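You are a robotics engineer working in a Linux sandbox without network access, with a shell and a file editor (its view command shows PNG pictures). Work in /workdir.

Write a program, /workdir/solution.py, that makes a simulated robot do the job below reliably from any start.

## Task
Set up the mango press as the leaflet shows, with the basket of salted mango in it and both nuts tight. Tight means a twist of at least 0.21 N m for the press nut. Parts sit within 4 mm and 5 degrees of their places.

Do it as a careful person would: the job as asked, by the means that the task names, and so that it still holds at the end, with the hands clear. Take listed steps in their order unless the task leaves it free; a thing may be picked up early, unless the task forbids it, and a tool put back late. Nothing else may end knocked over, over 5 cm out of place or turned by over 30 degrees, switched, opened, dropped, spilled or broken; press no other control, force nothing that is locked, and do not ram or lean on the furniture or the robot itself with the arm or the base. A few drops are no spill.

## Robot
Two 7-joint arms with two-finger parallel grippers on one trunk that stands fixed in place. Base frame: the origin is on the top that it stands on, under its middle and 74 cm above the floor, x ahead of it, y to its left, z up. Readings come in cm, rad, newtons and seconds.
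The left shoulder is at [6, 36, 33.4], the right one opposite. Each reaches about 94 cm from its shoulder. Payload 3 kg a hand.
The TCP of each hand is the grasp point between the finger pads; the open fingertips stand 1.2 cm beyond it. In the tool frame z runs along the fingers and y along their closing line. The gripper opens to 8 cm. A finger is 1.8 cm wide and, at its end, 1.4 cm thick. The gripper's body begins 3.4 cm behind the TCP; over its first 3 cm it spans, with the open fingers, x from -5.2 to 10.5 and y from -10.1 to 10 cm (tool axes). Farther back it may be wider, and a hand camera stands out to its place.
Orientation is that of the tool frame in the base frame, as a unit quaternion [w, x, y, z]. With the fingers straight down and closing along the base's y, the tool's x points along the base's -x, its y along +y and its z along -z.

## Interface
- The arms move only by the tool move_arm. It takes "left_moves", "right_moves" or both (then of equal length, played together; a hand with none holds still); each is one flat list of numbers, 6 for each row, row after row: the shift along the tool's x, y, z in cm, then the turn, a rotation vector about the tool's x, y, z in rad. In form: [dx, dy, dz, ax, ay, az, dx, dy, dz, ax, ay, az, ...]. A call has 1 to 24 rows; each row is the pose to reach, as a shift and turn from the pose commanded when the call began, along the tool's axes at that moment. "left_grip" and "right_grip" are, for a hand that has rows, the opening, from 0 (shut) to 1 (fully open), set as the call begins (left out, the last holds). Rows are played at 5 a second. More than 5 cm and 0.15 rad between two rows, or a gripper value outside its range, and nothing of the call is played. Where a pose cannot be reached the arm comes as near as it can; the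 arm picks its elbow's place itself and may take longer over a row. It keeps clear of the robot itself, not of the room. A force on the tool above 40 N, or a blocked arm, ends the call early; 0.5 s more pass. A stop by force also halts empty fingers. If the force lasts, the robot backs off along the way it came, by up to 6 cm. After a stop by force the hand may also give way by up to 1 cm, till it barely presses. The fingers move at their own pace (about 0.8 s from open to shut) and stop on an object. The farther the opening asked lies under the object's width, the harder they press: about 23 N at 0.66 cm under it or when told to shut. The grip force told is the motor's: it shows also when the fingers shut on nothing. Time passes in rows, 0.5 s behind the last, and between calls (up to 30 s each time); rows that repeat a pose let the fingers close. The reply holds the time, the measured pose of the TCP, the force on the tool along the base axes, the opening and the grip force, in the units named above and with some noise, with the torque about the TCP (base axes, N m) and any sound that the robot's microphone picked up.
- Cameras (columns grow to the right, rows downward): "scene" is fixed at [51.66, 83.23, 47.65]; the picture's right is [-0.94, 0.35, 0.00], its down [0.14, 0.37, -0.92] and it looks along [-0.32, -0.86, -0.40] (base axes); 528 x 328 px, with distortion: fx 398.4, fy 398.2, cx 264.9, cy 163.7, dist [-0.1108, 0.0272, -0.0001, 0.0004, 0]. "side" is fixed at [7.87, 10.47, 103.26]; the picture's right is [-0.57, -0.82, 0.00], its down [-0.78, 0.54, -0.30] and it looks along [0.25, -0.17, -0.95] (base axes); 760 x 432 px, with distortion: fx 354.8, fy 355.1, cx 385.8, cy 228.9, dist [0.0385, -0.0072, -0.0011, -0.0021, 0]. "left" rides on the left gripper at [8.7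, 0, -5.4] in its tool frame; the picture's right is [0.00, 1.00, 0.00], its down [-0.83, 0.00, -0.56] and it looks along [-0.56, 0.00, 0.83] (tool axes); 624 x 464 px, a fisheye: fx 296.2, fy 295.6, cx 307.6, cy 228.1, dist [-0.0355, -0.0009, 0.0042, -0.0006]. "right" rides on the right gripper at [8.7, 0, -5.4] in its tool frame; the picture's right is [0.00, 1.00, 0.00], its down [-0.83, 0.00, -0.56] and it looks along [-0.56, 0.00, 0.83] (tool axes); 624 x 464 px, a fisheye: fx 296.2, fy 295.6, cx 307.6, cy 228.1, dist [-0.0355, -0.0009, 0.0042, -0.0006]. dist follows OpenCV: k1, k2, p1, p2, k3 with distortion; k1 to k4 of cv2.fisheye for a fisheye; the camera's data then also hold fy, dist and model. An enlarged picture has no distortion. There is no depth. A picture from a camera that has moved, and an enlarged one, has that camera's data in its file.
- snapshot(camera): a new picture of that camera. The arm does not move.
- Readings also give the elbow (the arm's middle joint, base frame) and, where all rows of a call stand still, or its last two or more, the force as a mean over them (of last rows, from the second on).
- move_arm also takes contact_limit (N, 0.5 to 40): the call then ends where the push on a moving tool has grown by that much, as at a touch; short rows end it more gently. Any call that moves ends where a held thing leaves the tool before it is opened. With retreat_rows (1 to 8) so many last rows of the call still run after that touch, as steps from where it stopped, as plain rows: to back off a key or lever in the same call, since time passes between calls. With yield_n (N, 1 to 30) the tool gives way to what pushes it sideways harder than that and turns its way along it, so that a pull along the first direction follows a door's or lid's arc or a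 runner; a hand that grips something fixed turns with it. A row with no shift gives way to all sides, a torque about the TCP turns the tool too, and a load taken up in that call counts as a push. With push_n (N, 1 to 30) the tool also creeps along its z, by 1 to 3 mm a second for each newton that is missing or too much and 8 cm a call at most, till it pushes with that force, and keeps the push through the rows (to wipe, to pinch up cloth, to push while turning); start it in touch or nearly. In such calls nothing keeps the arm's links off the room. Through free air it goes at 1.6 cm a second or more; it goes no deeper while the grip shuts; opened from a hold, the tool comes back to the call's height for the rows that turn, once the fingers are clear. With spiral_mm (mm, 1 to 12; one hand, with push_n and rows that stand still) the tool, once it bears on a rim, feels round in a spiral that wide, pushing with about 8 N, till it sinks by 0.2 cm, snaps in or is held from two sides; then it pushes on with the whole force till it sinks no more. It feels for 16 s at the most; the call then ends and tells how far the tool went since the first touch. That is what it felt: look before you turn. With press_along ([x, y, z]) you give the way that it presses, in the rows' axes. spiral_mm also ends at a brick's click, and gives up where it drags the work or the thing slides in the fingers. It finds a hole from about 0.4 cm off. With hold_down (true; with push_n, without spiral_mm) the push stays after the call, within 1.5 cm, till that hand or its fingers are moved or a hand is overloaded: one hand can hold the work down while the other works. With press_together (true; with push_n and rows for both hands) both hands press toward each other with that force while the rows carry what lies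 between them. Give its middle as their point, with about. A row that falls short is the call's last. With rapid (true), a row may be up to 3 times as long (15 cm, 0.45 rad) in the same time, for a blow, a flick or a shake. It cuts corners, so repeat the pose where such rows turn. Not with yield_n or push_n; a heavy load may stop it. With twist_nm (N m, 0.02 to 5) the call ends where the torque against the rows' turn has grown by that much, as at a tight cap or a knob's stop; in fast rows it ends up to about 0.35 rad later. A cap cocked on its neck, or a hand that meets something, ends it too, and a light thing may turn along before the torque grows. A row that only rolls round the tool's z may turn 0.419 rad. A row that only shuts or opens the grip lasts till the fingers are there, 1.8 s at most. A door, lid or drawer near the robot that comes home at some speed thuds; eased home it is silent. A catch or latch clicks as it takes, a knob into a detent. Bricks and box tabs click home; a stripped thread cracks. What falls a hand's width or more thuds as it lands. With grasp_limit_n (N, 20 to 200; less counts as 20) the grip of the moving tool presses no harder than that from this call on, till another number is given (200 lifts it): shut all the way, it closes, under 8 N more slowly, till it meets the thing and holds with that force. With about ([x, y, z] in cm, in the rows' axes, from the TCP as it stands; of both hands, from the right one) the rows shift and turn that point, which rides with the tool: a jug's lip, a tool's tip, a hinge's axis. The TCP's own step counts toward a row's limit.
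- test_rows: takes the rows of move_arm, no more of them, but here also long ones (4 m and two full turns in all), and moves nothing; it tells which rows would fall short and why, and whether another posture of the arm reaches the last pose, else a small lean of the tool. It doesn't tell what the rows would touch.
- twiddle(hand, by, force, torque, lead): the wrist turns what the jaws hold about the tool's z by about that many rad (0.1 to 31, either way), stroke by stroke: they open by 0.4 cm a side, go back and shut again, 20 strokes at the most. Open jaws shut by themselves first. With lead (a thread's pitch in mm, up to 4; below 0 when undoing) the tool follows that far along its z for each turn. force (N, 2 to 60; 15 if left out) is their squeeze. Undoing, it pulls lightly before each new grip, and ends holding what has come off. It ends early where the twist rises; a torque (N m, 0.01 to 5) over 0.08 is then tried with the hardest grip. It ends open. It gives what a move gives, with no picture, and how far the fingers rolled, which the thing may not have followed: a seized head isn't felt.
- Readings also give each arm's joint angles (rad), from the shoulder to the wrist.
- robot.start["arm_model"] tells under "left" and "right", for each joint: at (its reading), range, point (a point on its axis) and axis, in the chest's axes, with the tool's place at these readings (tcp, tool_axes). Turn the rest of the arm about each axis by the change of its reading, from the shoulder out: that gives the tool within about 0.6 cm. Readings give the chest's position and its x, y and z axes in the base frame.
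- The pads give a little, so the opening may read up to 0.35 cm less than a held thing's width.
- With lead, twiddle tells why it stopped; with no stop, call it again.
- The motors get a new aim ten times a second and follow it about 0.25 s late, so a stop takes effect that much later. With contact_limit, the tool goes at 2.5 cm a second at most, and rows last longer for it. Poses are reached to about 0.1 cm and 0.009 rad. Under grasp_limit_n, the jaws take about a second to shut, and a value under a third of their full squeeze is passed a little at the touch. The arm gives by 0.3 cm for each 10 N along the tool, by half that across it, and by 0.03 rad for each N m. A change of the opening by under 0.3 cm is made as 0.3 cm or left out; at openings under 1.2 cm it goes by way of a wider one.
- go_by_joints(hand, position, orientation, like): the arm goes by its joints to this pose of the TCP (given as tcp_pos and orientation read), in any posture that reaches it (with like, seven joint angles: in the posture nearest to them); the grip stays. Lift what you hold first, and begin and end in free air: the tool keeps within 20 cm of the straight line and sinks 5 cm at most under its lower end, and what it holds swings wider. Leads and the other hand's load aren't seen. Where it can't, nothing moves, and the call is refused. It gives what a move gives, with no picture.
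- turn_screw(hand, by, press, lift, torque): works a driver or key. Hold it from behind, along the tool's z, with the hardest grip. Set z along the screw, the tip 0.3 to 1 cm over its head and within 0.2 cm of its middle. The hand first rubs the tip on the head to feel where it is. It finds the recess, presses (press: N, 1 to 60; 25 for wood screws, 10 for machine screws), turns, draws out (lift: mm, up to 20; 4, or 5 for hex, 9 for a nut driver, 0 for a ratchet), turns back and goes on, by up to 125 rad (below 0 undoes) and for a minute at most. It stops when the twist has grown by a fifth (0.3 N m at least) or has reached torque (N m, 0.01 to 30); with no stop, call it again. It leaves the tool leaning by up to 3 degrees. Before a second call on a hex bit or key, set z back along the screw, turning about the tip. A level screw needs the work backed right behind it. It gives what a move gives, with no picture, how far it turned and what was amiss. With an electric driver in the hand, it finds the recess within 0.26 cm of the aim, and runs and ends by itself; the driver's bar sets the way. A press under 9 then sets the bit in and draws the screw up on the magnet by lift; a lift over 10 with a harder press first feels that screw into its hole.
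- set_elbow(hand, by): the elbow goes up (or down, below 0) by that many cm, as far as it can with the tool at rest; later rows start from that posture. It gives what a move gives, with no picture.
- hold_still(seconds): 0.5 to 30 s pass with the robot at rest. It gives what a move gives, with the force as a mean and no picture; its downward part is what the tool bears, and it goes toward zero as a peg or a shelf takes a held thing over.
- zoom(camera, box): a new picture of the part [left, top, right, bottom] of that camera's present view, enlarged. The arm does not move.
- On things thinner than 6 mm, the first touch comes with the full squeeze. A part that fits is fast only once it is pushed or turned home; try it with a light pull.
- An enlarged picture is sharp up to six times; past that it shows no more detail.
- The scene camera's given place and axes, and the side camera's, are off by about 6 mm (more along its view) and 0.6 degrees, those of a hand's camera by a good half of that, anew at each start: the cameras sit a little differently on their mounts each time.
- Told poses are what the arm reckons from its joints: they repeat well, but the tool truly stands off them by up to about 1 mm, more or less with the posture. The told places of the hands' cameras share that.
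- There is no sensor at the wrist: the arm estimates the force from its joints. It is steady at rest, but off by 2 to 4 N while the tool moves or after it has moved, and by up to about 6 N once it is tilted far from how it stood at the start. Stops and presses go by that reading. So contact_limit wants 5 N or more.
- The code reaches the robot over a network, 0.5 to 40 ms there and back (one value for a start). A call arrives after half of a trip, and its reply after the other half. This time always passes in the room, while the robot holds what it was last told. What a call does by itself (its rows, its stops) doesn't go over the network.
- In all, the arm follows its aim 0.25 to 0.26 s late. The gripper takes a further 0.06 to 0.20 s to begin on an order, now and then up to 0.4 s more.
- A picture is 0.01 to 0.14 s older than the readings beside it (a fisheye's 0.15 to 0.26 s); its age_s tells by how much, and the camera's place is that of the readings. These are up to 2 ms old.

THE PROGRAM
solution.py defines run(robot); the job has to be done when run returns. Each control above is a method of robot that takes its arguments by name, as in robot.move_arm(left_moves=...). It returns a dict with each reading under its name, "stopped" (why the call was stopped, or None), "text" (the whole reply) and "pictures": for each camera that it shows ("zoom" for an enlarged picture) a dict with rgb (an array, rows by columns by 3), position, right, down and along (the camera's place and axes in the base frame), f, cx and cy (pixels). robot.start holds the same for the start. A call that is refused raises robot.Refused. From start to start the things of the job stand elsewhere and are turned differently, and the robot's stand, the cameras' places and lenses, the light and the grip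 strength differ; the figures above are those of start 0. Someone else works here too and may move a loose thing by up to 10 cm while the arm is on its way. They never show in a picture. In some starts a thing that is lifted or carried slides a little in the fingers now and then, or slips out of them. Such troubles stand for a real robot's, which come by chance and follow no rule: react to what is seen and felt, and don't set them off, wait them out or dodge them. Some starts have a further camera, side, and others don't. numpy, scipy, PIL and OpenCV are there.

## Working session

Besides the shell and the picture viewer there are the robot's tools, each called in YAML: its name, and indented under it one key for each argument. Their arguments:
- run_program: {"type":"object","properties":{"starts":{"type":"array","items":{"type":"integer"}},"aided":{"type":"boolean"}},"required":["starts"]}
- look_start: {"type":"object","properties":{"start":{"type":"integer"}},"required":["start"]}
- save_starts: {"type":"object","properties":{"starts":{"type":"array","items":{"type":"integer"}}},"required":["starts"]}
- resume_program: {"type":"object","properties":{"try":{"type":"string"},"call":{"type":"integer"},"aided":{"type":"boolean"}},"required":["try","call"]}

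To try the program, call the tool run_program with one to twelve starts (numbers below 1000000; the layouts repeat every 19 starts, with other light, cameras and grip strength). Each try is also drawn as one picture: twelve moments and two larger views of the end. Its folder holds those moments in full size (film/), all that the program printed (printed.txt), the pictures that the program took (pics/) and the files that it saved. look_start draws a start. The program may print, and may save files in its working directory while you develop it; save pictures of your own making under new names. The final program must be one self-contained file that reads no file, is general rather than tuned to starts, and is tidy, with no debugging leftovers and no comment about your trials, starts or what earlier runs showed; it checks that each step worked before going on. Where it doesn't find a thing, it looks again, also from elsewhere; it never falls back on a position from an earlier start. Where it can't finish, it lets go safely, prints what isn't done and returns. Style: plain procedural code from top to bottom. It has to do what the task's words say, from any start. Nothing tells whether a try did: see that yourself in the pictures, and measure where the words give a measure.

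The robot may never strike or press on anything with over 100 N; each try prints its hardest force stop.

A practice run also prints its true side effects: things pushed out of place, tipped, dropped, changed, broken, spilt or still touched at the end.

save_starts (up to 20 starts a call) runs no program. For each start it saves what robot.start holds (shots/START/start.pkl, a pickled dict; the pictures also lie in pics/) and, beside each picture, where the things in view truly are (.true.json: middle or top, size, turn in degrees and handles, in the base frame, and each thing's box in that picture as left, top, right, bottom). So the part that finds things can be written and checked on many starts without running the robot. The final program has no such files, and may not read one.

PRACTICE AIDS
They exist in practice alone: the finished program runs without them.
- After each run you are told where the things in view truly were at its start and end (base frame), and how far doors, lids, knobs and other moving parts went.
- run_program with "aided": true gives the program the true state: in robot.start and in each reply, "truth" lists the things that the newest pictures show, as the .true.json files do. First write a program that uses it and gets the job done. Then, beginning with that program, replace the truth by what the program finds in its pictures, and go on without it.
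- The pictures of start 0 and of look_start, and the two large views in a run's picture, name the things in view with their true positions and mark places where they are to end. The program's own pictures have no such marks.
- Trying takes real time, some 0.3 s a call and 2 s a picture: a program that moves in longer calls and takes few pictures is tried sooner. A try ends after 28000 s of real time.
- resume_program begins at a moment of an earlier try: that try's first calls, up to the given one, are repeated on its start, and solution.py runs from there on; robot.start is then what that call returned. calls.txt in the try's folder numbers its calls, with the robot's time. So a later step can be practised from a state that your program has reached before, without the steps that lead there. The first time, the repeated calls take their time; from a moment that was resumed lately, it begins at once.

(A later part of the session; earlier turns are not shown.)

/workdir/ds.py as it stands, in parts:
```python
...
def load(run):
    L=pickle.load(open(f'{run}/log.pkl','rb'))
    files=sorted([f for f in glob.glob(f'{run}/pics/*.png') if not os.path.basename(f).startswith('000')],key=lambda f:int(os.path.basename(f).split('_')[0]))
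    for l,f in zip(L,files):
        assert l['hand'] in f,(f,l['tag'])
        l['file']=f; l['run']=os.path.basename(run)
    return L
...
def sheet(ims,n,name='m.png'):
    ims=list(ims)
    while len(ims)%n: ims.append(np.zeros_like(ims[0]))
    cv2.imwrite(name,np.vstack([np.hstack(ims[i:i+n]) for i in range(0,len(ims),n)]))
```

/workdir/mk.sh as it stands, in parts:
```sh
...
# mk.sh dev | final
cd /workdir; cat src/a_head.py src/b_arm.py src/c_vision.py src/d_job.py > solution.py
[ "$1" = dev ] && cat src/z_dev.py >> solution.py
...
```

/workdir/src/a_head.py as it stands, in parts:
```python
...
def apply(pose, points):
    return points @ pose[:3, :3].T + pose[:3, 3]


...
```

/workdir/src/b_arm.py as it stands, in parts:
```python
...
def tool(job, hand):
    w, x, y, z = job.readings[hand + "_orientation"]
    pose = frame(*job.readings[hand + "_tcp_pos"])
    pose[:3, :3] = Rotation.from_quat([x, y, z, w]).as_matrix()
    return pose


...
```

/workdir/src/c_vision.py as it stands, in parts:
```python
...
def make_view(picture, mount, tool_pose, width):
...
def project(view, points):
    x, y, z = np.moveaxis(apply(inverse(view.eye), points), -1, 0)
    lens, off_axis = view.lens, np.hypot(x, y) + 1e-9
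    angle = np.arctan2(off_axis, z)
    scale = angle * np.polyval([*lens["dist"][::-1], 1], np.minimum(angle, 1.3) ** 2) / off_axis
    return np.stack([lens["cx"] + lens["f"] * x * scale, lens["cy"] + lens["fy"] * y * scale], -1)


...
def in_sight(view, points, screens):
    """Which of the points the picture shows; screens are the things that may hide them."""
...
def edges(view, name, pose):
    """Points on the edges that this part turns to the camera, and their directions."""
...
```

run_program:
  starts: [24,28,32,36,31,33,34,35]
  aided: true

```text
start 24: the program ran to its end; ended at 1034 s after 483 calls; force stops 0; side effects: none; picture: runs/021_start24/film.png
truly, at the start (base frame, cm): brine dish middle [38.2, 22.8, 2.1], turned -90.0 degrees; mango basket middle [38.8, -16.2, 4.3], turned -90.0 degrees; pressing plate middle [26.5, 19.8, 2.3], turned 81.0 degrees; pressure block middle [22.1, 10.9, 3.5], turned -45.0 degrees; press bar middle [23.8, -26.6, 1.6], turned 55.0 degrees; press nut middle [23.1, -2.6, 1.5], turned 125.0 degrees; press nut middle [33.6, -26.1, 1.5], turned 171.0 degrees; mango press leaflet middle [57.9, 9.7, 13.3], turned -89.0 degrees; press bed middle [33.0, 3.3, 8.6], turned -90.0 degrees; press work board middle [33.0, 3.3, 0.4], turned -90.0 degrees
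truly, at the end (base frame, cm): brine dish middle [32.9, 3.2, 4.2], turned -78.0 degrees; mango basket middle [32.9, 3.2, 6.8], turned -91.0 degrees; pressing plate middle [32.9, 3.2, 10.0], turned 105.0 degrees; pressure block middle [32.8, 3.2, 12.0], turned -10.0 degrees; press bar middle [32.9, 3.2, 14.6], turned 89.0 degrees; press nut middle [32.8, -4.6, 16.1], turned 22.0 degrees; press nut middle [33.0, 11.0, 16.1], turned 153.0 degrees; mango press leaflet middle [57.9, 9.7, 13.3], turned -89.0 degrees
Trying the bar again: the press cannot be made out.
Trying the bar again: the press cannot be made out.
Trying the bar again: the press cannot be made out.
Trying the bar again: the press cannot be made out.
The mango press is set up, and both nuts are tight.

start 28: the program ran to its end; ended at 844 s after 368 calls; force stops 0; side effects: none; picture: runs/021_start28/film.png
truly, at the start (base frame, cm): brine dish middle [38.2, 12.8, 2.1], turned -90.0 degrees; mango basket middle [38.8, -26.2, 4.3], turned -90.0 degrees; pressing plate middle [27.5, 13.2, 2.3], turned 171.0 degrees; pressure block middle [38.3, 21.9, 3.5], turned -70.0 degrees; press bar middle [23.8, -28.9, 1.6], turned -90.0 degrees; press nut middle [43.3, -35.7, 1.5], turned -82.0 degrees; press nut middle [31.5, -28.1, 1.5], turned 119.0 degrees; mango press leaflet middle [58.6, 3.4, 13.3], turned -87.0 degrees; press bed middle [33.0, -6.7, 8.6], turned -90.0 degrees; press work board middle [33.0, -6.7, 0.4], turned -90.0 degrees
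truly, at the end (base frame, cm): brine dish middle [33.1, -6.6, 4.2], turned -121.0 degrees; mango basket middle [33.1, -6.7, 6.8], turned -60.0 degrees; pressing plate middle [33.1, -6.7, 10.0], turned -166.0 degrees; pressure block middle [33.1, -6.7, 12.0], turned -49.0 degrees; press bar middle [33.0, -6.6, 14.6], turned -90.0 degrees; press nut middle [33.0, -14.4, 16.1], turned -85.0 degrees; press nut middle [33.0, 1.2, 16.1], turned 99.0 degrees; mango press leaflet middle [58.6, 3.4, 13.3], turned -87.0 degrees
The mango press is set up, and both nuts are tight.

start 32: the program ran to its end; ended at 822 s after 377 calls; force stops 0; side effects: none; picture: runs/021_start32/film.png
truly, at the start (base frame, cm): brine dish middle [33.2, 22.8, 2.1], turned -90.0 degrees; mango basket middle [33.8, -16.2, 4.3], turned -90.0 degrees; pressing plate middle [21.0, 21.8, 2.3], turned -90.0 degrees; pressure block middle [32.0, 32.7, 3.5], turned -116.0 degrees; press bar middle [18.8, -18.9, 1.6], turned -90.0 degrees; press nut middle [33.3, -26.8, 1.5], turned 42.0 degrees; press nut middle [17.1, -2.5, 1.5], turned -106.0 degrees; mango press leaflet middle [53.8, -7.9, 13.3], turned -89.0 degrees; press bed middle [28.0, 3.3, 8.6], turned -90.0 degrees; press work board middle [28.0, 3.3, 0.4], turned -90.0 degrees
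truly, at the end (base frame, cm): brine dish middle [27.9, 3.4, 4.2], turned -122.0 degrees; mango basket middle [28.0, 3.3, 6.8], turned -61.0 degrees; pressing plate middle [27.9, 3.3, 10.0], turned -65.0 degrees; pressure block middle [27.9, 3.3, 12.0], turned -121.0 degrees; press bar middle [27.9, 3.3, 14.6], turned -90.0 degrees; press nut middle [27.9, -4.5, 16.1], turned -42.0 degrees; press nut middle [27.9, 11.1, 16.1], turned -169.0 degrees; mango press leaflet middle [53.8, -7.9, 13.3], turned -89.0 degrees
The mango press is set up, and both nuts are tight.

start 36: the program ran to its end; ended at 252 s after 221 calls; force stops 0; side effects: none; picture: runs/021_start36/film.png
truly, at the start (base frame, cm): brine dish middle [33.2, 12.8, 2.1], turned -90.0 degrees; mango basket middle [33.8, -26.2, 4.3], turned -90.0 degrees; pressing plate middle [17.0, 18.1, 2.3], turned -179.0 degrees; pressure block middle [32.9, 23.5, 3.5], turned 46.0 degrees; press bar middle [18.8, -28.9, 1.6], turned -90.0 degrees; press nut middle [23.7, -26.8, 1.5], turned -123.0 degrees; press nut middle [23.4, -32.7, 1.5], turned -110.0 degrees; mango press leaflet middle [54.1, -8.0, 13.3], turned -91.0 degrees; press bed middle [28.0, -6.7, 8.6], turned -90.0 degrees; press work board middle [28.0, -6.7, 0.4], turned -90.0 degrees
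truly, at the end (base frame, cm): brine dish middle [28.0, -6.7, 4.2], turned -104.0 degrees; mango basket middle [28.1, -6.7, 6.8], turned -62.0 degrees; pressing plate middle [28.0, -6.7, 10.0], turned 176.0 degrees; pressure block middle [28.0, -6.8, 12.0], turned 41.0 degrees; press bar middle [18.8, -28.9, 1.6], turned -90.0 degrees; press nut middle [23.7, -26.8, 1.5], turned -123.0 degrees; press nut middle [23.4, -32.7, 1.5], turned -110.0 degrees; mango press leaflet middle [54.1, -8.0, 13.3], turned -91.0 degrees
Trying the bar again: neither hand can get at the bar.
Trying the bar again: neither hand can get at the bar.
Trying the bar again: neither hand can get at the bar.
Trying the bar again: neither hand can get at the bar.
Trying the bar again: neither hand can get at the bar.
Trying the bar again: neither hand can get at the bar.
Stopped: neither hand can get at the bar. Not done: bar, nut, nut.

start 31: the program ran to its end; ended at 1113 s after 496 calls; force stops 0; side effects: none; picture: runs/021_start31/film.png
truly, at the start (base frame, cm): brine dish middle [38.2, 22.8, 2.1], turned -90.0 degrees; mango basket middle [38.8, -16.2, 4.3], turned -90.0 degrees; pressing plate middle [23.4, 20.7, 2.3], turned -173.0 degrees; pressure block middle [35.0, 33.3, 3.5], turned 157.0 degrees; press bar middle [21.7, -26.1, 1.6], turned -48.0 degrees; press nut middle [23.9, -10.8, 1.5], turned 155.0 degrees; press nut middle [39.2, -25.6, 1.5], turned 177.0 degrees; mango press leaflet middle [58.2, 11.3, 13.3], turned -93.0 degrees; press bed middle [33.0, 3.3, 8.6], turned -90.0 degrees; press work board middle [33.0, 3.3, 0.4], turned -90.0 degrees
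truly, at the end (base frame, cm): brine dish middle [33.0, 3.3, 4.2], turned -122.0 degrees; mango basket middle [33.0, 3.3, 6.8], turned -89.0 degrees; pressing plate middle [33.0, 3.3, 10.0], turned -148.0 degrees; pressure block middle [33.0, 3.3, 12.0], turned 158.0 degrees; press bar middle [32.9, 3.3, 14.6], turned -91.0 degrees; press nut middle [32.9, -4.5, 16.1], turned 154.0 degrees; press nut middle [33.0, 11.1, 16.1], turned -113.0 degrees; mango press leaflet middle [58.2, 11.3, 13.3], turned -93.0 degrees
Trying the block again: while lifting the block: the arm fell short.
Trying the block again: while lifting the block: stopped in row 6 (left hand): the held thing left the tool.
Trying the block again: the block has been moved.
Trying the block again: while lifting the block: stopped in row 5 (right hand): the held thing left the tool.
Trying the nut again: while lifting the nut: stopped in row 5 (left hand): the held thing left the tool.
The mango press is set up, and both nuts are tight.

start 33: the program ran to its end; ended at 272 s after 187 calls; force stops 0; side effects: none; picture: runs/021_start33/film.png
truly, at the start (base frame, cm): brine dish middle [38.2, 22.8, 2.1], turned -90.0 degrees; mango basket middle [37.4, -14.4, 4.3], turned -169.0 degrees; pressing plate middle [21.8, 23.0, 2.3], turned 33.0 degrees; pressure block middle [21.2, 13.2, 3.5], turned -67.0 degrees; press bar middle [23.8, -18.9, 1.6], turned -90.0 degrees; press nut middle [30.0, -13.2, 1.5], turned -90.0 degrees; press nut middle [36.2, -24.8, 1.5], turned 3.0 degrees; mango press leaflet middle [60.2, 10.0, 13.3], turned -89.0 degrees
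truly, at the end (base frame, cm): brine dish middle [33.0, 3.3, 4.2], turned -121.0 degrees; mango basket middle [35.3, -13.9, 5.0], turned -164.0 degrees; pressing plate middle [21.8, 23.0, 2.3], turned 33.0 degrees; pressure block middle [21.2, 13.2, 3.5], turned -67.0 degrees; press bar middle [23.8, -18.9, 1.6], turned -90.0 degrees; press nut middle [30.0, -13.2, 1.5], turned -90.0 degrees; press nut middle [36.2, -24.8, 1.5], turned 3.0 degrees; mango press leaflet middle [60.2, 10.0, 13.3], turned -89.0 degrees
Trying the basket again: while lifting the basket: stopped in row 9 (right hand): the held thing left the tool.
Trying the basket again: while lifting the basket: stopped in row 5 (right hand): the held thing left the tool.
Trying the basket again: the basket is no longer where it was.
Trying the basket again: the basket is no longer where it was.
Trying the basket again: the basket is no longer where it was.
Trying the basket again: the basket is no longer where it was.
Stopped: the basket is no longer where it was. Not done: basket, plate, block, bar, nut, nut.

start 34: the program ran to its end; ended at 577 s after 399 calls; force stops 0; side effects: none; picture: runs/021_start34/film.png
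truly, at the start (base frame, cm): brine dish middle [33.2, 17.8, 2.1], turned -90.0 degrees; mango basket middle [33.8, -21.2, 4.3], turned -90.0 degrees; pressing plate middle [21.0, 16.8, 2.3], turned -90.0 degrees; pressure block middle [20.0, 24.3, 3.5], turned -76.0 degrees; press bar middle [18.8, -23.9, 1.6], turned -90.0 degrees; press nut middle [18.0, 1.6, 1.5], turned 104.0 degrees; press nut middle [24.5, -32.1, 1.5], turned 87.0 degrees; mango press leaflet middle [55.2, 6.1, 13.3], turned -89.0 degrees; press bed middle [28.0, -1.7, 8.6], turned -90.0 degrees; press work board middle [28.0, -1.7, 0.4], turned -90.0 degrees
truly, at the end (base frame, cm): brine dish middle [27.9, -1.7, 4.2], turned -122.0 degrees; mango basket middle [28.0, -1.7, 6.8], turned -60.0 degrees; pressing plate middle [28.1, -1.7, 10.0], turned -64.0 degrees; pressure block middle [28.0, -1.8, 12.0], turned -78.0 degrees; press bar middle [19.0, -23.8, 1.6], turned -89.0 degrees; press nut middle [18.0, 1.6, 1.5], turned 104.0 degrees; press nut middle [24.5, -32.1, 1.5], turned 87.0 degrees; mango press leaflet middle [55.2, 6.1, 13.3], turned -89.0 degrees
Trying the block again: while lifting the block: stopped in row 4 (right hand): the held thing left the tool.
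Trying the bar again: the press cannot be made out.
Trying the bar again: while lifting the bar: stopped in row 6 (left hand): the held thing left the tool.
Trying the bar again: while lifting the bar: stopped in row 4 (left hand): the held thing left the tool.
Trying the bar again: the press cannot be made out.
Trying the bar again: the press cannot be made out.
Trying the bar again: the press cannot be made out.
Stopped: while lifting the bar: stopped in row 4 (left hand): the held thing left the tool. Not done: bar, nut, nut.

start 35: the program ran to its end; ended at 872 s after 381 calls; force stops 0; side effects: none; picture: runs/021_start35/film.png
truly, at the start (base frame, cm): brine dish middle [38.4, 22.0, 2.1], turned 11.0 degrees; mango basket middle [38.8, -16.2, 4.3], turned -90.0 degrees; pressing plate middle [23.4, 21.2, 2.3], turned -5.0 degrees; pressure block middle [21.9, 10.6, 3.5], turned 175.0 degrees; press bar middle [23.8, -18.9, 1.6], turned -90.0 degrees; press nut middle [30.0, -13.2, 1.5], turned -90.0 degrees; press nut middle [29.8, -21.4, 1.5], turned -150.0 degrees; mango press leaflet middle [60.6, -4.4, 13.3], turned -91.0 degrees
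truly, at the end (base frame, cm): brine dish middle [33.0, 3.4, 4.2], turned -92.0 degrees; mango basket middle [33.0, 3.3, 6.8], turned -59.0 degrees; pressing plate middle [32.9, 3.3, 10.0], turned 6.0 degrees; pressure block middle [32.8, 3.2, 12.0], turned -149.0 degrees; press bar middle [32.9, 3.3, 14.6], turned -90.0 degrees; press nut middle [32.9, -4.5, 16.1], turned -119.0 degrees; press nut middle [32.9, 11.1, 16.1], turned -163.0 degrees; mango press leaflet middle [60.6, -4.4, 13.3], turned -91.0 degrees
Trying the dish again: the dish has been moved.
The mango press is set up, and both nuts are tight.
```

```bash
cd /workdir
for s in 24 28 32 36 31 33 34 35; do echo "== $s"; grep -E "SOUND|left the tool|ELBOW|fell short" runs/021_start$s/log.txt | grep -v "LET GO.*left the tool" | sed 's/; the commanded pose is now the measured one//' | cut -c1-150; grep -E " grip " runs/021_start$s/log.txt | head -2; grep twiddle runs/021_start$s/log.txt | sed -E "s/\{'hand': '(.)[a-z]*', 'by': (...)[0-9.]*, 'lead': 1.25, 'torque': ([0-9.]*)\}/\1 \2 \3/; s/the twist at the wrist rose to the torque asked for/ROSE/" | cut -c1-130; done
```

```text
== 24
[83 p10]   grip 21.3 0.23
[131 p16]   grip 21.0 0.3
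[620 p57] twiddle l 17. 0.3 17.593 7 None [33.05, 11.14, 16.61] [-1.2, 2.1, 0.7] [-0.17, -0.06, 0.06]
[690 p57] twiddle l 17. 0.3 17.593 7 None [33.03, 11.15, 16.86] [-0.2, -0.4, -0.4] [0.23, -0.01, 0.03]
[720 p57] twiddle l 17. 0.3 3.037 4 ROSE [32.99, 11.1, 17.07] [0.8, 0.4, 0.7] [-0.32, -0.04, 0.0]
[733 p57] twiddle l 2.5 0.4 2.513 2 None [33.0, 11.23, 17.13] [0.4, 2.0, -0.1] [-0.11, 0.01, 0.1]
[855 p65] twiddle l 17. 0.3 17.593 7 None [33.01, -4.38, 16.73] [-0.1, -1.2, 0.3] [0.25, -0.03, 0.11]
[922 p65] twiddle l 17. 0.3 17.593 7 None [32.98, -4.37, 16.77] [0.4, 0.0, 1.9] [-0.1, 0.06, 0.13]
[1004 p65] twiddle l 17. 0.3 9.652 11 ROSE [32.82, -4.52, 16.99] [0.9, 0.9, 0.2] [0.0, -0.07, 0.13]
[1024 p65] twiddle l 2.5 0.4 2.513 3 None [32.84, -4.42, 17.15] [0.4, 0.0, -0.8] [0.09, 0.05, 0.07]
== 28
[79 p10]   grip 44.0 0.24
[124 p16]   grip 43.8 0.3
[408 p45] twiddle l 17. 0.3 17.593 7 None [33.0, 1.1, 16.62] [0.6, 0.0, 1.3] [0.1, 0.03, 0.01]
[480 p45] twiddle l 17. 0.3 17.593 7 None [33.01, 1.12, 16.64] [-0.1, -0.6, 1.4] [-0.02, -0.01, 0.09]
[560 p45] twiddle l 17. 0.3 7.487 9 ROSE [33.0, 1.17, 16.89] [0.1, -0.4, 0.5] [0.04, -0.01, 0.05]
[582 p45] twiddle l 2.5 0.4 2.513 3 None [33.1, 1.13, 17.11] [0.2, -0.2, 1.0] [-0.08, -0.06, 0.09]
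[712 p53] twiddle r 17. 0.3 17.593 7 None [33.05, -14.48, 16.78] [0.3, -1.0, -0.1] [0.01, -0.12, 0.15]
[784 p53] twiddle r 17. 0.3 17.593 7 None [33.06, -14.47, 16.73] [1.6, -0.1, 0.9] [0.05, 0.13, -0.03]
[820 p53] twiddle r 17. 0.3 6.039 4 ROSE [33.04, -14.52, 16.9] [0.7, -0.3, -0.8] [0.03, 0.01, 0.06]
[837 p53] twiddle r 2.5 0.4 2.513 2 None [33.02, -14.49, 16.96] [0.0, -1.5, -0.3] [0.05, 0.05, -0.04]
== 32
[96 p11]   grip 25.1 0.23
[149 p17]   grip 25.3 0.35
[440 p46] twiddle r 17. 0.3 17.593 7 None [27.85, 11.07, 16.68] [1.1, 0.6, -0.4] [0.05, 0.13, 0.05]
[510 p46] twiddle r 17. 0.3 17.593 7 None [27.9, 11.09, 16.62] [-0.6, 0.2, 1.1] [0.0, 0.04, 0.15]
[541 p46] twiddle r 17. 0.3 2.688 4 ROSE [27.91, 11.13, 17.06] [-0.1, -0.2, 0.4] [0.16, 0.0, 0.05]
[554 p46] twiddle r 2.5 0.4 2.513 2 None [27.9, 11.15, 17.11] [1.0, 1.3, -0.1] [-0.15, 0.17, -0.1]
[681 p54] twiddle l 17. 0.3 17.593 7 None [27.92, -4.42, 16.64] [1.6, 0.2, -1.2] [-0.11, 0.01, 0.22]
[750 p54] twiddle l 17. 0.3 17.593 7 None [27.91, -4.42, 16.67] [1.0, -0.4, -0.6] [0.04, 0.07, 0.19]
[790 p54] twiddle l 17. 0.3 2.758 5 ROSE [27.86, -4.36, 17.09] [1.4, -1.9, -0.9] [0.16, 0.12, 0.17]
[812 p54] twiddle l 2.5 0.4 2.513 3 None [27.91, -4.42, 17.1] [0.3, -0.4, -0.1] [-0.01, -0.18, 0.12]
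== 36
[83 p10]   grip 45.0 0.26
[128 p16]   grip 44.3 0.36
== 31
[225 p28] LET GO while lifting the block: the arm fell short
[264 p30]   stop move_arm stopped in row 6 (left hand): the held thing left the tool [35.15, 33.34, 11.97] [-0.7, 0.5, -1.5]
[320 p34]   stop move_arm stopped in row 5 (right hand): the held thing left the tool [25.48, 30.66, 10.48] [0.4, -2.7, -0.4]
[768 p56]   stop move_arm stopped in row 5 (left hand): the held thing left the tool [24.04, -10.9, 8.5] [1.6, 0.4, -1.1]
[80 p10]   grip 23.7 0.24
[127 p16]   grip 24.1 0.32
[551 p53] twiddle r 17. 0.3 17.593 7 None [32.99, 11.12, 16.73] [-0.4, -1.9, -1.2] [0.01, -0.05, -0.08]
[621 p53] twiddle r 17. 0.3 17.593 7 None [33.08, 11.11, 16.68] [1.1, -1.5, -2.4] [0.12, 0.15, -0.15]
[695 p53] twiddle r 17. 0.3 12.2 8 None [33.03, 11.16, 16.8] [0.5, -0.5, -1.0] [-0.03, 0.11, -0.06]
[725 p53] twiddle r 17. 0.3 2.862 4 ROSE [33.03, 11.18, 17.04] [0.2, -1.3, -0.4] [-0.05, 0.13, 0.01]
[737 p53] twiddle r 2.5 0.4 2.513 2 None [33.06, 11.18, 17.07] [-0.9, -2.1, -0.9] [0.12, -0.08, -0.02]
[894 p63] twiddle l 17. 0.3 16.738 8 None [33.02, -4.42, 16.65] [-0.3, -0.9, 0.2] [0.15, -0.04, -0.03]
[963 p63] twiddle l 17. 0.3 17.593 7 None [33.02, -4.42, 16.74] [1.2, -0.6, -2.5] [0.09, 0.15, -0.24]
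[1043 p63] twiddle l 17. 0.3 11.903 9 None [33.02, -4.45, 16.89] [-1.2, 0.3, -1.9] [-0.08, -0.1, -0.02]
[1084 p63] twiddle l 17. 0.3 2.897 5 ROSE [32.98, -4.47, 17.0] [-0.2, 0.9, -1.7] [-0.11, -0.05, -0.11]
[1104 p63] twiddle l 2.5 0.4 2.513 3 None [32.94, -4.51, 17.09] [0.6, -0.9, -2.4] [-0.04, 0.18, -0.12]
== 33
[128 p16]   stop move_arm stopped in row 9 (right hand): the held thing left the tool [33.76, -13.34, 20.55] [0.4, 1.1, -1.1]
[128 p16] SOUND heard: thud
[151 p18]   stop move_arm stopped in row 5 (right hand): the held thing left the tool [33.65, -13.48, 13.78] [0.0, 0.7, 0.4]
[82 p10]   grip 36.1 0.25
[126 p16]   grip 36.0 0.35
== 34
[241 p28]   stop move_arm stopped in row 4 (right hand): the held thing left the tool [20.08, 24.3, 10.17] [-0.8, -0.1, -0.3]
[368 p39]   stop move_arm stopped in row 6 (left hand): the held thing left the tool [18.75, -24.01, 10.01] [2.9, -1.1, -0.1]
[395 p41]   stop move_arm stopped in row 4 (left hand): the held thing left the tool [18.59, -23.95, 7.47] [2.9, -0.8, 0.7]
[568 p52]   stop move_arm stopped in row 4 (left hand): the held thing left the tool [18.87, -23.84, 7.44] [0.9, -0.3, 0.4]
[88 p10]   grip 40.1 0.24
[141 p16]   grip 40.3 0.32
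== 35
[94 p12]   grip 23.8 0.36
[141 p18]   grip 24.7 0.36
[422 p47] twiddle l 17. 0.3 17.593 7 None [32.96, 11.13, 16.78] [-2.0, 0.8, -1.2] [-0.11, -0.02, 0.0]
[494 p47] twiddle l 17. 0.3 17.593 7 None [32.96, 11.09, 16.77] [-0.5, 0.3, -0.5] [-0.12, -0.08, -0.03]
[559 p47] twiddle l 17. 0.3 5.219 8 None [32.94, 11.17, 17.0] [1.0, 1.3, -1.0] [-0.18, 0.16, -0.03]
[599 p47] twiddle l 17. 0.3 3.386 5 ROSE [32.91, 11.12, 16.99] [-0.4, 1.3, -0.7] [-0.1, 0.06, -0.03]
[612 p47] twiddle l 2.5 0.4 2.513 2 None [32.77, 11.43, 17.03] [-1.5, 0.7, 0.0] [-0.34, -0.07, -0.03]
[738 p55] twiddle r 17. 0.3 17.593 7 None [32.95, -4.42, 16.73] [-1.0, -2.0, -0.2] [0.24, -0.05, 0.13]
[808 p55] twiddle r 17. 0.3 17.593 7 None [32.97, -4.43, 16.61] [-0.8, -1.8, -0.2] [0.29, -0.13, 0.13]
[850 p55] twiddle r 17. 0.3 4.119 5 ROSE [32.98, -4.4, 17.01] [1.1, -1.5, 0.9] [0.16, 0.01, 0.06]
[864 p55] twiddle r 2.5 0.4 2.513 2 None [33.05, -4.44, 17.05] [-1.6, -0.8, 1.0] [0.08, -0.18, 0.06]
```

View /workdir/runs/021_start33/film.png

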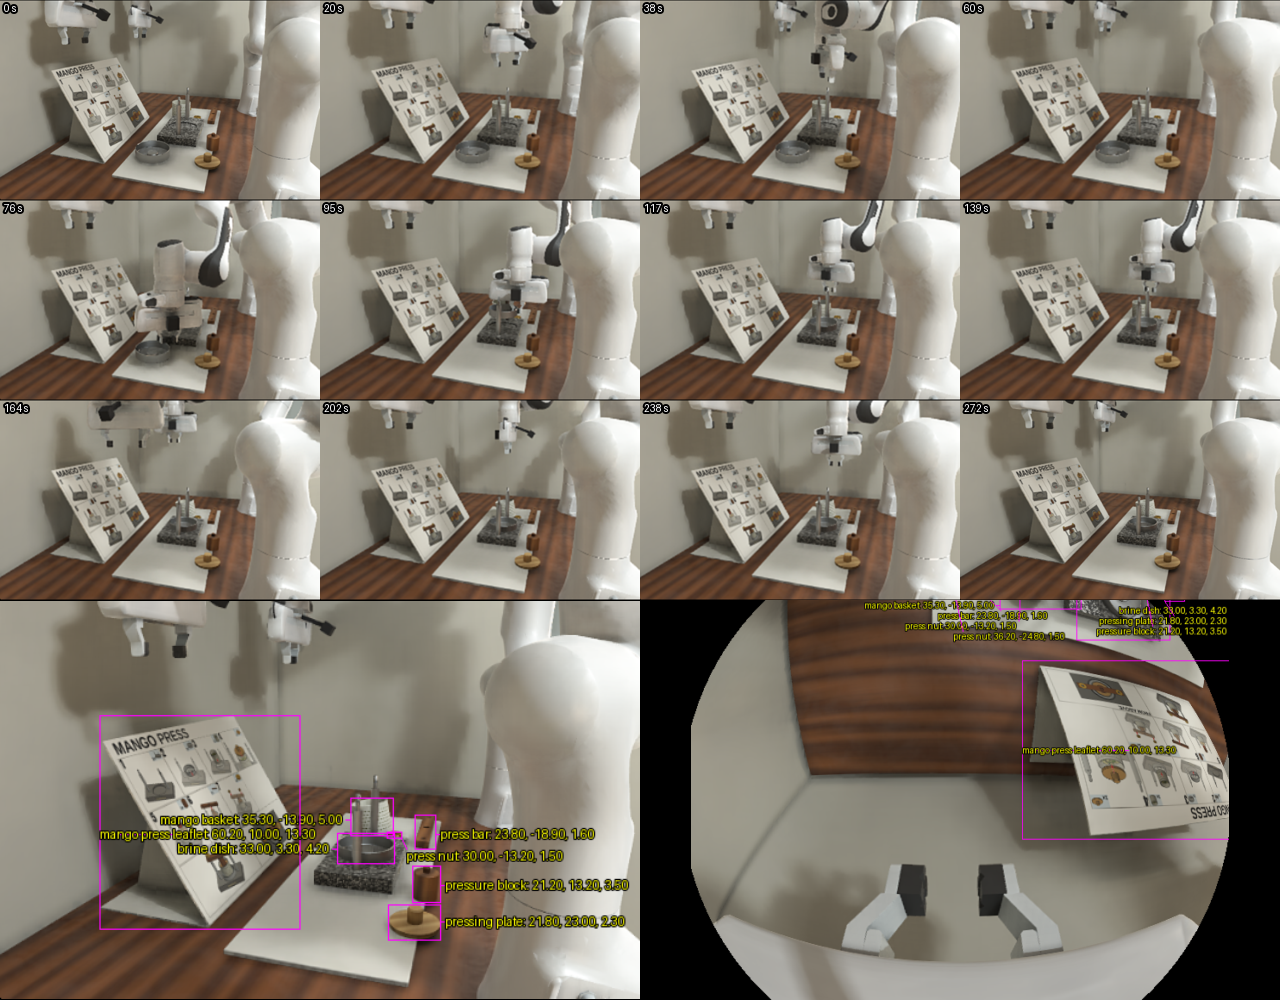

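```bash
cd /workdir && grep -v "no: " runs/021_start33/log.txt | sed -n '14,60p' | cut -c1-170; ls runs/021_start33/pics | tail -20 | tr '\n' ' '; cat ds.py
```

```text
[102 p12]   stop move_arm stopped in row 7 (right hand): the force on the tool changed by as much as was asked; the commanded pose now l [28.0, 3.48, 5.06] [-0.7, 0.5, 1.
[103 p13]   held dish [0.07, -5.06, 2.17] [0.06, 0.25, 0.0] foot 2.9 0.66 open 0.25 err [0.07, 0.05, 0.0] tilt 0 yaw -121
[107 p14]   press [33.11, 3.43, 0.89] 0.2 0.68 err [0.11, 0.13, 0.09] tilt 0 yaw 0
[107 p14]   seated dish [-0.0, -0.0, -0.12] 0.7 0.77 err [0.11, 0.12, -0.04] tilt 0 yaw -121
[107 p14] PLAN basket right [33.72, -13.25, 7.3] 75 -> 75 lean 0 cost 4.5 room 2.6
[111 p15]   locate basket [37.45, -14.24, 0.8] 0.64 err [0.05, 0.16, 0.0] tilt 0 yaw -169
[122 p16]   locate basket [37.48, -14.3, 0.87] 0.57 err [0.08, 0.1, 0.07] tilt 0 yaw -169
[126 p16]   grip 36.0 0.35
[128 p16]   stop move_arm stopped in row 9 (right hand): the held thing left the tool; the commanded pose is now the measured one [33.76, -13.34, 20.55] [0.4, 1.1, -1.1]
[128 p16] SOUND heard: thud
[128 p16] LET GO while lifting the basket: stopped in row 9 (right hand): the held thing left the tool
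[131 p16] PLAN basket right [33.74, -13.3, 7.37] 75 -> 75 lean 0 cost 4.5 room 2.6
[134 p17]   locate basket [37.46, -14.41, 0.8] 0.63 err [0.06, 0.09, 0.0] tilt 0 yaw -165
[144 p18]   locate basket [37.45, -14.43, 0.87] 0.6 err [0.05, 0.07, 0.07] tilt 0 yaw -165
[150 p18]   grip 35.5 0.33
[151 p18]   stop move_arm stopped in row 5 (right hand): the held thing left the tool; the commanded pose is now the measured one [33.65, -13.48, 13.78] [0.0, 0.7, 0.4]
[151 p18] LET GO while lifting the basket: stopped in row 5 (right hand): the held thing left the tool
[156 p18] PLAN basket right [33.71, -13.43, 7.37] 75 -> 75 lean 0 cost 4.4 room 2.7
[158 p19]   locate basket [37.36, -14.17, 0.8] 0.19 err [2.06, -0.27, -0.7] tilt 11 yaw -164
[158 p19] LET GO the basket is no longer where it was
[166 p21] stock True [('basket', [35.74, -13.33, 0.8]), ('plate', [21.82, 22.96, 0.8]), ('bar', [23.86, -18.83, 0.8]), ('block', [25.96, -27.61, 0.8]), ('nut', [36.32, -2
[173 p21] PLAN basket right [31.86, -13.33, 7.3] 90 -> 90 lean 0 cost 4.8 room 2.9
[176 p22]   locate basket [35.99, -13.47, 0.8] 0.34 err [0.69, 0.43, -0.7] tilt 11 yaw -164
[176 p22] LET GO the basket is no longer where it was
[184 p24] stock False [('basket', [35.73, -13.32, 0.8]), ('plate', [21.8, 22.99, 0.8]), ('bar', [23.82, -18.81, 0.8]), ('nut', [36.3, -24.69, 0.8]), ('nut', [30.02, -13.0
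[196 p25] stock True [('basket', [35.73, -13.32, 0.8]), ('plate', [21.8, 22.99, 0.8]), ('bar', [23.82, -18.81, 0.8]), ('block', [21.16, 13.45, 0.8]), ('nut', [36.3, -24.6
[196 p25] PLAN basket right [31.85, -13.32, 7.3] 90 -> 90 lean 0 cost 4.8 room 2.9
[207 p26]   locate basket [35.95, -13.47, 0.8] 0.33 err [0.65, 0.43, -0.7] tilt 11 yaw -164
[207 p26] LET GO the basket is no longer where it was
[214 p28] stock False [('basket', [35.7, -13.33, 0.8]), ('plate', [21.8, 22.95, 0.8]), ('bar', [23.83, -18.81, 0.8]), ('nut', [36.29, -24.68, 0.8]), ('nut', [30.03, -13.0
[226 p29] stock True [('basket', [35.7, -13.33, 0.8]), ('plate', [21.8, 22.95, 0.8]), ('bar', [23.83, -18.81, 0.8]), ('block', [21.15, 13.38, 0.8]), ('nut', [36.29, -24.6
[226 p29] PLAN basket right [31.82, -13.33, 7.3] 90 -> 90 lean 0 cost 4.8 room 2.9
[238 p30]   locate basket [36.06, -13.44, 0.8] 0.32 err [0.76, 0.46, -0.7] tilt 11 yaw -164
[238 p30] LET GO the basket is no longer where it was
[245 p32] stock False [('basket', [35.76, -13.4, 0.8]), ('plate', [21.83, 22.96, 0.8]), ('bar', [23.83, -18.81, 0.8]), ('nut', [36.3, -24.68, 0.8]), ('nut', [30.03, -13.0
[257 p33] stock True [('basket', [35.76, -13.4, 0.8]), ('plate', [21.83, 22.96, 0.8]), ('bar', [23.83, -18.81, 0.8]), ('block', [21.18, 13.38, 0.8]), ('nut', [36.3, -24.6
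[257 p33] PLAN basket right [31.88, -13.4, 7.3] 90 -> 90 lean 0 cost 4.8 room 3.0
[269 p34]   locate basket [36.11, -13.48, 0.8] 0.32 err [0.81, 0.42, -0.7] tilt 11 yaw -164
[269 p34] LET GO the basket is no longer where it was
172_right.json 172_right.png 179_right.json 179_right.png 184_left.json 184_left.png 186_right.json 186_right.png 192_right.json 192_right.png 199_right.json 199_right.png 203_left.json 203_left.png 205_right.json 205_right.png 211_right.json 211_right.png 218_right.json 218_right.png import pickle,glob,os,cv2,numpy as np
def src(*names):
    g={}
    exec(compile(''.join(open(f'/workdir/src/{n}.py').read() for n in names),'src','exec'),g)
    return g
def load(run):
    L=pickle.load(open(f'{run}/log.pkl','rb'))
    files=sorted([f for f in glob.glob(f'{run}/pics/*.png') if not os.path.basename(f).startswith('000')],key=lambda f:int(os.path.basename(f).split('_')[0]))
    for l,f in zip(L,files):
        assert l['hand'] in f,(f,l['tag'])
        l['file']=f; l['run']=os.path.basename(run)
    return L
def pic(l):
    return dict(l['pic'],rgb=cv2.imread(l['file'])[:,:,::-1].copy())
def overlay(view,px,n=460,pad=14,label='',colors=None):
    lo=px.min(0)-pad; hi=px.max(0)+pad; c=(lo+hi)/2; s=n/max(hi-lo)
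    M=np.array([[-s,0,n/2+s*c[0]],[0,-s,n/2+s*c[1]]])
    im=cv2.warpAffine(np.ascontiguousarray(view.lens['rgb'][:,:,::-1]),M,(n,n),flags=cv2.INTER_CUBIC)
    for i,p in enumerate(px):
        q=M@[p[0],p[1],1]; cv2.circle(im,(int(q[0]*16),int(q[1]*16)),18,(0,255,0) if colors is None else colors[i],-1,cv2.LINE_AA,4)
    cv2.putText(im,label,(4,16),0,0.5,(0,255,255),1,cv2.LINE_AA)
    return im
def sheet(ims,n,name='m.png'):
    ims=list(ims)
    while len(ims)%n: ims.append(np.zeros_like(ims[0]))
    cv2.imwrite(name,np.vstack([np.hstack(ims[i:i+n]) for i in range(0,len(ims),n)]))
```

```bash
cd /workdir && grep -v "no: " runs/021_start34/log.txt | awk '/PLAN bar/{f=1} f' | head -24 | cut -c1-150; echo; grep -v "no: " runs/021_start24/log.txt | awk '/PLAN bar/{f=1} f' | grep -E "PLAN|press|LET" | head -24 | cut -c1-150;  echo; awk '/seated block/{f=1} f' runs/021_start36/log.txt | head -16 | cut -c1-150
```

```text
[293 p34] PLAN bar left [18.72, -23.88, 2.2] -90 -> -90 lean 0 cost 4.3 room 2.1
[300 p35]   locate bar [18.72, -23.93, 0.8] 0.75 err [-0.08, -0.03, 0.0] tilt 0 yaw -90
[312 p36]   locate bar [18.75, -23.93, 0.8] 0.75 err [-0.05, -0.03, -0.0] tilt 0 yaw -90
[318 p36]   grip 39.7 2.72
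[326 p37]   held bar [0.04, 0.08, 1.38] [0.01, -0.27, -0.06] foot 19.6 0.64 open 2.72 err [-0.01, -0.0, 0.0] tilt 1 yaw -90
[326 p37]   press [28.03, -1.67, 0.8] -0.1 0.0 err [0.03, 0.03, 0.0] tilt 0 yaw 0
[326 p37]   press [50.36, -2.66, 0.79] 1.1 0.24 err [22.36, -0.96, -0.01] tilt 0 yaw 0
[326 p37]   press [50.36, -2.67, 0.78] 1.1 0.24 err [22.36, -0.97, -0.02] tilt 0 yaw 0
[326 p37]   press [50.3, 0.74, 0.78] 1.1 0.26 err [22.3, 2.44, -0.02] tilt 0 yaw 0
[326 p37]   press [50.32, 0.76, 0.75] 1.0 0.26 err [22.32, 2.46, -0.05] tilt 0 yaw 0
[326 p37]   press [50.5, -10.38, 0.8] 1.1 0.19 err [22.5, -8.68, -0.0] tilt 0 yaw 0
[326 p37]   press [50.51, -10.18, 0.78] 1.1 0.19 err [22.51, -8.48, -0.02] tilt 0 yaw 0
[326 p37] LET GO the press cannot be made out
[342 p37]   stop move_arm stopped in row 16 (left hand): the force on the tool changed by as much as was asked; the commanded pose now l [18.72, -24.0
[345 p37] PLAN bar left [18.75, -23.93, 2.2] -90 -> -90 lean 0 cost 3.8 room 2.1
[348 p38]   locate bar [18.76, -23.97, 0.8] 0.74 err [-0.04, 0.03, -0.0] tilt 0 yaw -90
[360 p39]   locate bar [18.8, -23.97, 0.8] 0.74 err [-0.0, 0.03, -0.0] tilt 0 yaw -90
[367 p39]   grip 39.6 2.72
[368 p39]   stop move_arm stopped in row 6 (left hand): the held thing left the tool; the commanded pose is now the measured one [18.75, -24.01, 10.01
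[368 p39] LET GO while lifting the bar: stopped in row 6 (left hand): the held thing left the tool
[373 p39] PLAN bar left [18.8, -23.97, 2.2] -90 -> -90 lean 0 cost 3.9 room 2.1
[376 p40]   locate bar [18.6, -23.92, 0.8] 0.75 err [-0.1, -0.02, -0.0] tilt 0 yaw -90
[388 p41]   locate bar [18.65, -23.91, 0.8] 0.74 err [-0.05, -0.01, -0.0] tilt 0 yaw -90
[394 p41]   grip 39.9 2.72

[251 p32] PLAN bar left [23.77, -26.74, 2.2] -124 -> -90 lean 0 cost 5.5 room 3.4
[285 p35]   press [32.96, 3.19, 0.8] 0.3 0.0 err [-0.04, -0.11, -0.0] tilt 0 yaw 0
[285 p35]   press [51.47, -1.21, 0.79] 0.1 0.22 err [18.47, -4.51, -0.01] tilt 0 yaw 0
[285 p35]   press [51.46, -1.21, 0.8] 0.1 0.22 err [18.46, -4.51, 0.0] tilt 0 yaw 0
[285 p35]   press [53.35, -6.69, 0.8] 0.8 0.17 err [20.35, -9.99, 0.0] tilt 0 yaw 0
[285 p35]   press [53.35, -6.71, 0.8] 0.8 0.17 err [20.35, -10.01, -0.0] tilt 0 yaw 0
[285 p35]   press [54.49, 15.59, 0.81] 0.9 0.25 err [21.49, 12.29, 0.01] tilt 0 yaw 0
[285 p35]   press [54.49, 15.59, 0.8] 0.9 0.24 err [21.49, 12.29, 0.0] tilt 0 yaw 0
[285 p35] LET GO the press cannot be made out
[305 p35] PLAN bar left [23.78, -26.58, 2.2] -125 -> -90 lean 0 cost 5.0 room 3.4
[334 p38]   press [32.99, 3.19, 0.8] 0.2 0.0 err [-0.01, -0.11, 0.0] tilt 0 yaw 0
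[334 p38]   press [51.47, -1.25, 0.79] 0.0 0.21 err [18.47, -4.55, -0.01] tilt 0 yaw 0
[334 p38]   press [51.46, -1.27, 0.8] 0.0 0.21 err [18.46, -4.57, 0.0] tilt 0 yaw 0
[334 p38]   press [53.37, -6.72, 0.78] 0.7 0.17 err [20.37, -10.02, -0.02] tilt 0 yaw 0
[334 p38]   press [53.37, -6.73, 0.78] 0.7 0.17 err [20.37, -10.03, -0.02] tilt 0 yaw 0
[334 p38]   press [54.47, 16.51, 0.81] 1.0 0.29 err [21.47, 13.21, 0.01] tilt 0 yaw 0
[334 p38]   press [54.48, 16.59, 0.81] 1.0 0.24 err [21.48, 13.29, 0.01] tilt 0 yaw 0
[334 p38] LET GO the press cannot be made out
[353 p38] PLAN bar left [23.86, -26.52, 2.2] -124 -> -90 lean 0 cost 5.0 room 3.4
[386 p41]   press [32.92, 3.19, 0.8] 0.2 0.0 err [-0.08, -0.11, -0.0] tilt 0 yaw 0
[386 p41]   press [51.44, -1.24, 0.8] 0.0 0.21 err [18.44, -4.54, -0.0] tilt 0 yaw 0
[386 p41]   press [51.44, -1.26, 0.8] 0.1 0.22 err [18.44, -4.56, 0.0] tilt 0 yaw 0
[386 p41]   press [53.32, -6.7, 0.8] 0.7 0.17 err [20.32, -10.0, -0.0] tilt 0 yaw 0
[386 p41]   press [53.32, -6.73, 0.79] 0.7 0.17 err [20.32, -10.03, -0.01] tilt 0 yaw 0

[246 p32]   seated block [-0.01, 0.05, -0.07] 0.5 0.67 err [0.06, -0.02, 0.01] tilt 0 yaw 41
[250 p32]   no: left hand would fall short: row 2 (row 2: the arm would meet the other arm; short by 1.5 cm and 0.035 rad; ano
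[250 p32]   no: left hand would fall short: row 2, 3 (row 2: the arm would meet the other arm; short by 4.7 cm and 0.105 rad; 
[250 p32]   no: left hand would fall short: row 4, 5 (row 4: the arm would meet the other arm; short by 2.0 cm and 0.14 rad; a
[250 p32]   no: left hand would fall short: row 4, 5 (row 4: the arm would meet the other arm; short by 3.1 cm and 0.227 rad; 
[250 p32] LET GO neither hand can get at the bar
[250 p32]   no: left hand would fall short: row 2 (row 2: the arm would meet the other arm; short by 1.5 cm and 0.035 rad; ano
[250 p32]   no: left hand would fall short: row 2, 3 (row 2: the arm would meet the other arm; short by 4.7 cm and 0.105 rad; 
[250 p32]   no: left hand would fall short: row 4, 5 (row 4: the arm would meet the other arm; short by 2.0 cm and 0.14 rad; a
[250 p32]   no: left hand would fall short: row 4, 5 (row 4: the arm would meet the other arm; short by 3.1 cm and 0.227 rad; 
[250 p32] LET GO neither hand can get at the bar
[250 p32]   no: left hand would fall short: row 2 (row 2: the arm would meet the other arm; short by 1.5 cm and 0.035 rad; ano
[250 p32]   no: left hand would fall short: row 2, 3 (row 2: the arm would meet the other arm; short by 4.7 cm and 0.105 rad; 
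[250 p32]   no: left hand would fall short: row 4, 5 (row 4: the arm would meet the other arm; short by 2.0 cm and 0.14 rad; a
[250 p32]   no: left hand would fall short: row 4, 5 (row 4: the arm would meet the other arm; short by 3.1 cm and 0.227 rad; 
[250 p32] LET GO neither hand can get at the bar
```

```bash
cd /workdir && cat > t_press.py <<'E'
import sys,ds,numpy as np,cv2
g=ds.src('a_head','b_arm','c_vision'); globals().update(g)
ims=[]
for a in sys.argv[1:]:
    run,i=a.split(':'); l=ds.load('runs/'+run)[int(i)-1]
    v=make_view(ds.pic(l),l['mount'],l['tool'],l['opening'])
    im=np.ascontiguousarray(v.lens['rgb'][:,:,::-1]); im=cv2.resize(im,None,fx=1.5,fy=1.5,interpolation=cv2.INTER_CUBIC)
    scr=[(l['plan']['name'],v.tool@l['plan']['hold'])] if l['plan'] else []
    pieces=[('bed',np.eye(4))]+l['built']
    for n,p in pieces:
        pts,_=edges(v,n,l['bed']@p); w=apply(l['bed']@p,pts)
        sh=in_sight(v,w,scr+[(k,l['bed']@q) for k,q in pieces if q is not p])
        for q in project(v,w[sh]): cv2.circle(im,tuple(((q+0.5)*1.5*16-8).astype(int)),14,(0,255,0),-1,cv2.LINE_AA,4)
    ims.append(im[:,120:-120])
ds.sheet(ims,2)
E
grep -n "cannot be made" runs/021_start34/log.txt runs/021_start24/log.txt | cut -c1-80
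```

```text
runs/021_start34/log.txt:74:[326 p37] LET GO the press cannot be made out
runs/021_start34/log.txt:100:[430 p44] LET GO the press cannot be made out
runs/021_start34/log.txt:113:[478 p47] LET GO the press cannot be made out
runs/021_start34/log.txt:126:[526 p50] LET GO the press cannot be made out
runs/021_start24/log.txt:76:[285 p35] LET GO the press cannot be made out
runs/021_start24/log.txt:89:[334 p38] LET GO the press cannot be made out
runs/021_start24/log.txt:103:[386 p41] LET GO the press cannot be made out
runs/021_start24/log.txt:116:[436 p44] LET GO the press cannot be made out
```

```bash
cd /workdir && python3 t_press.py 021_start34:37 020_start4:38
```

```text
(no output)
```

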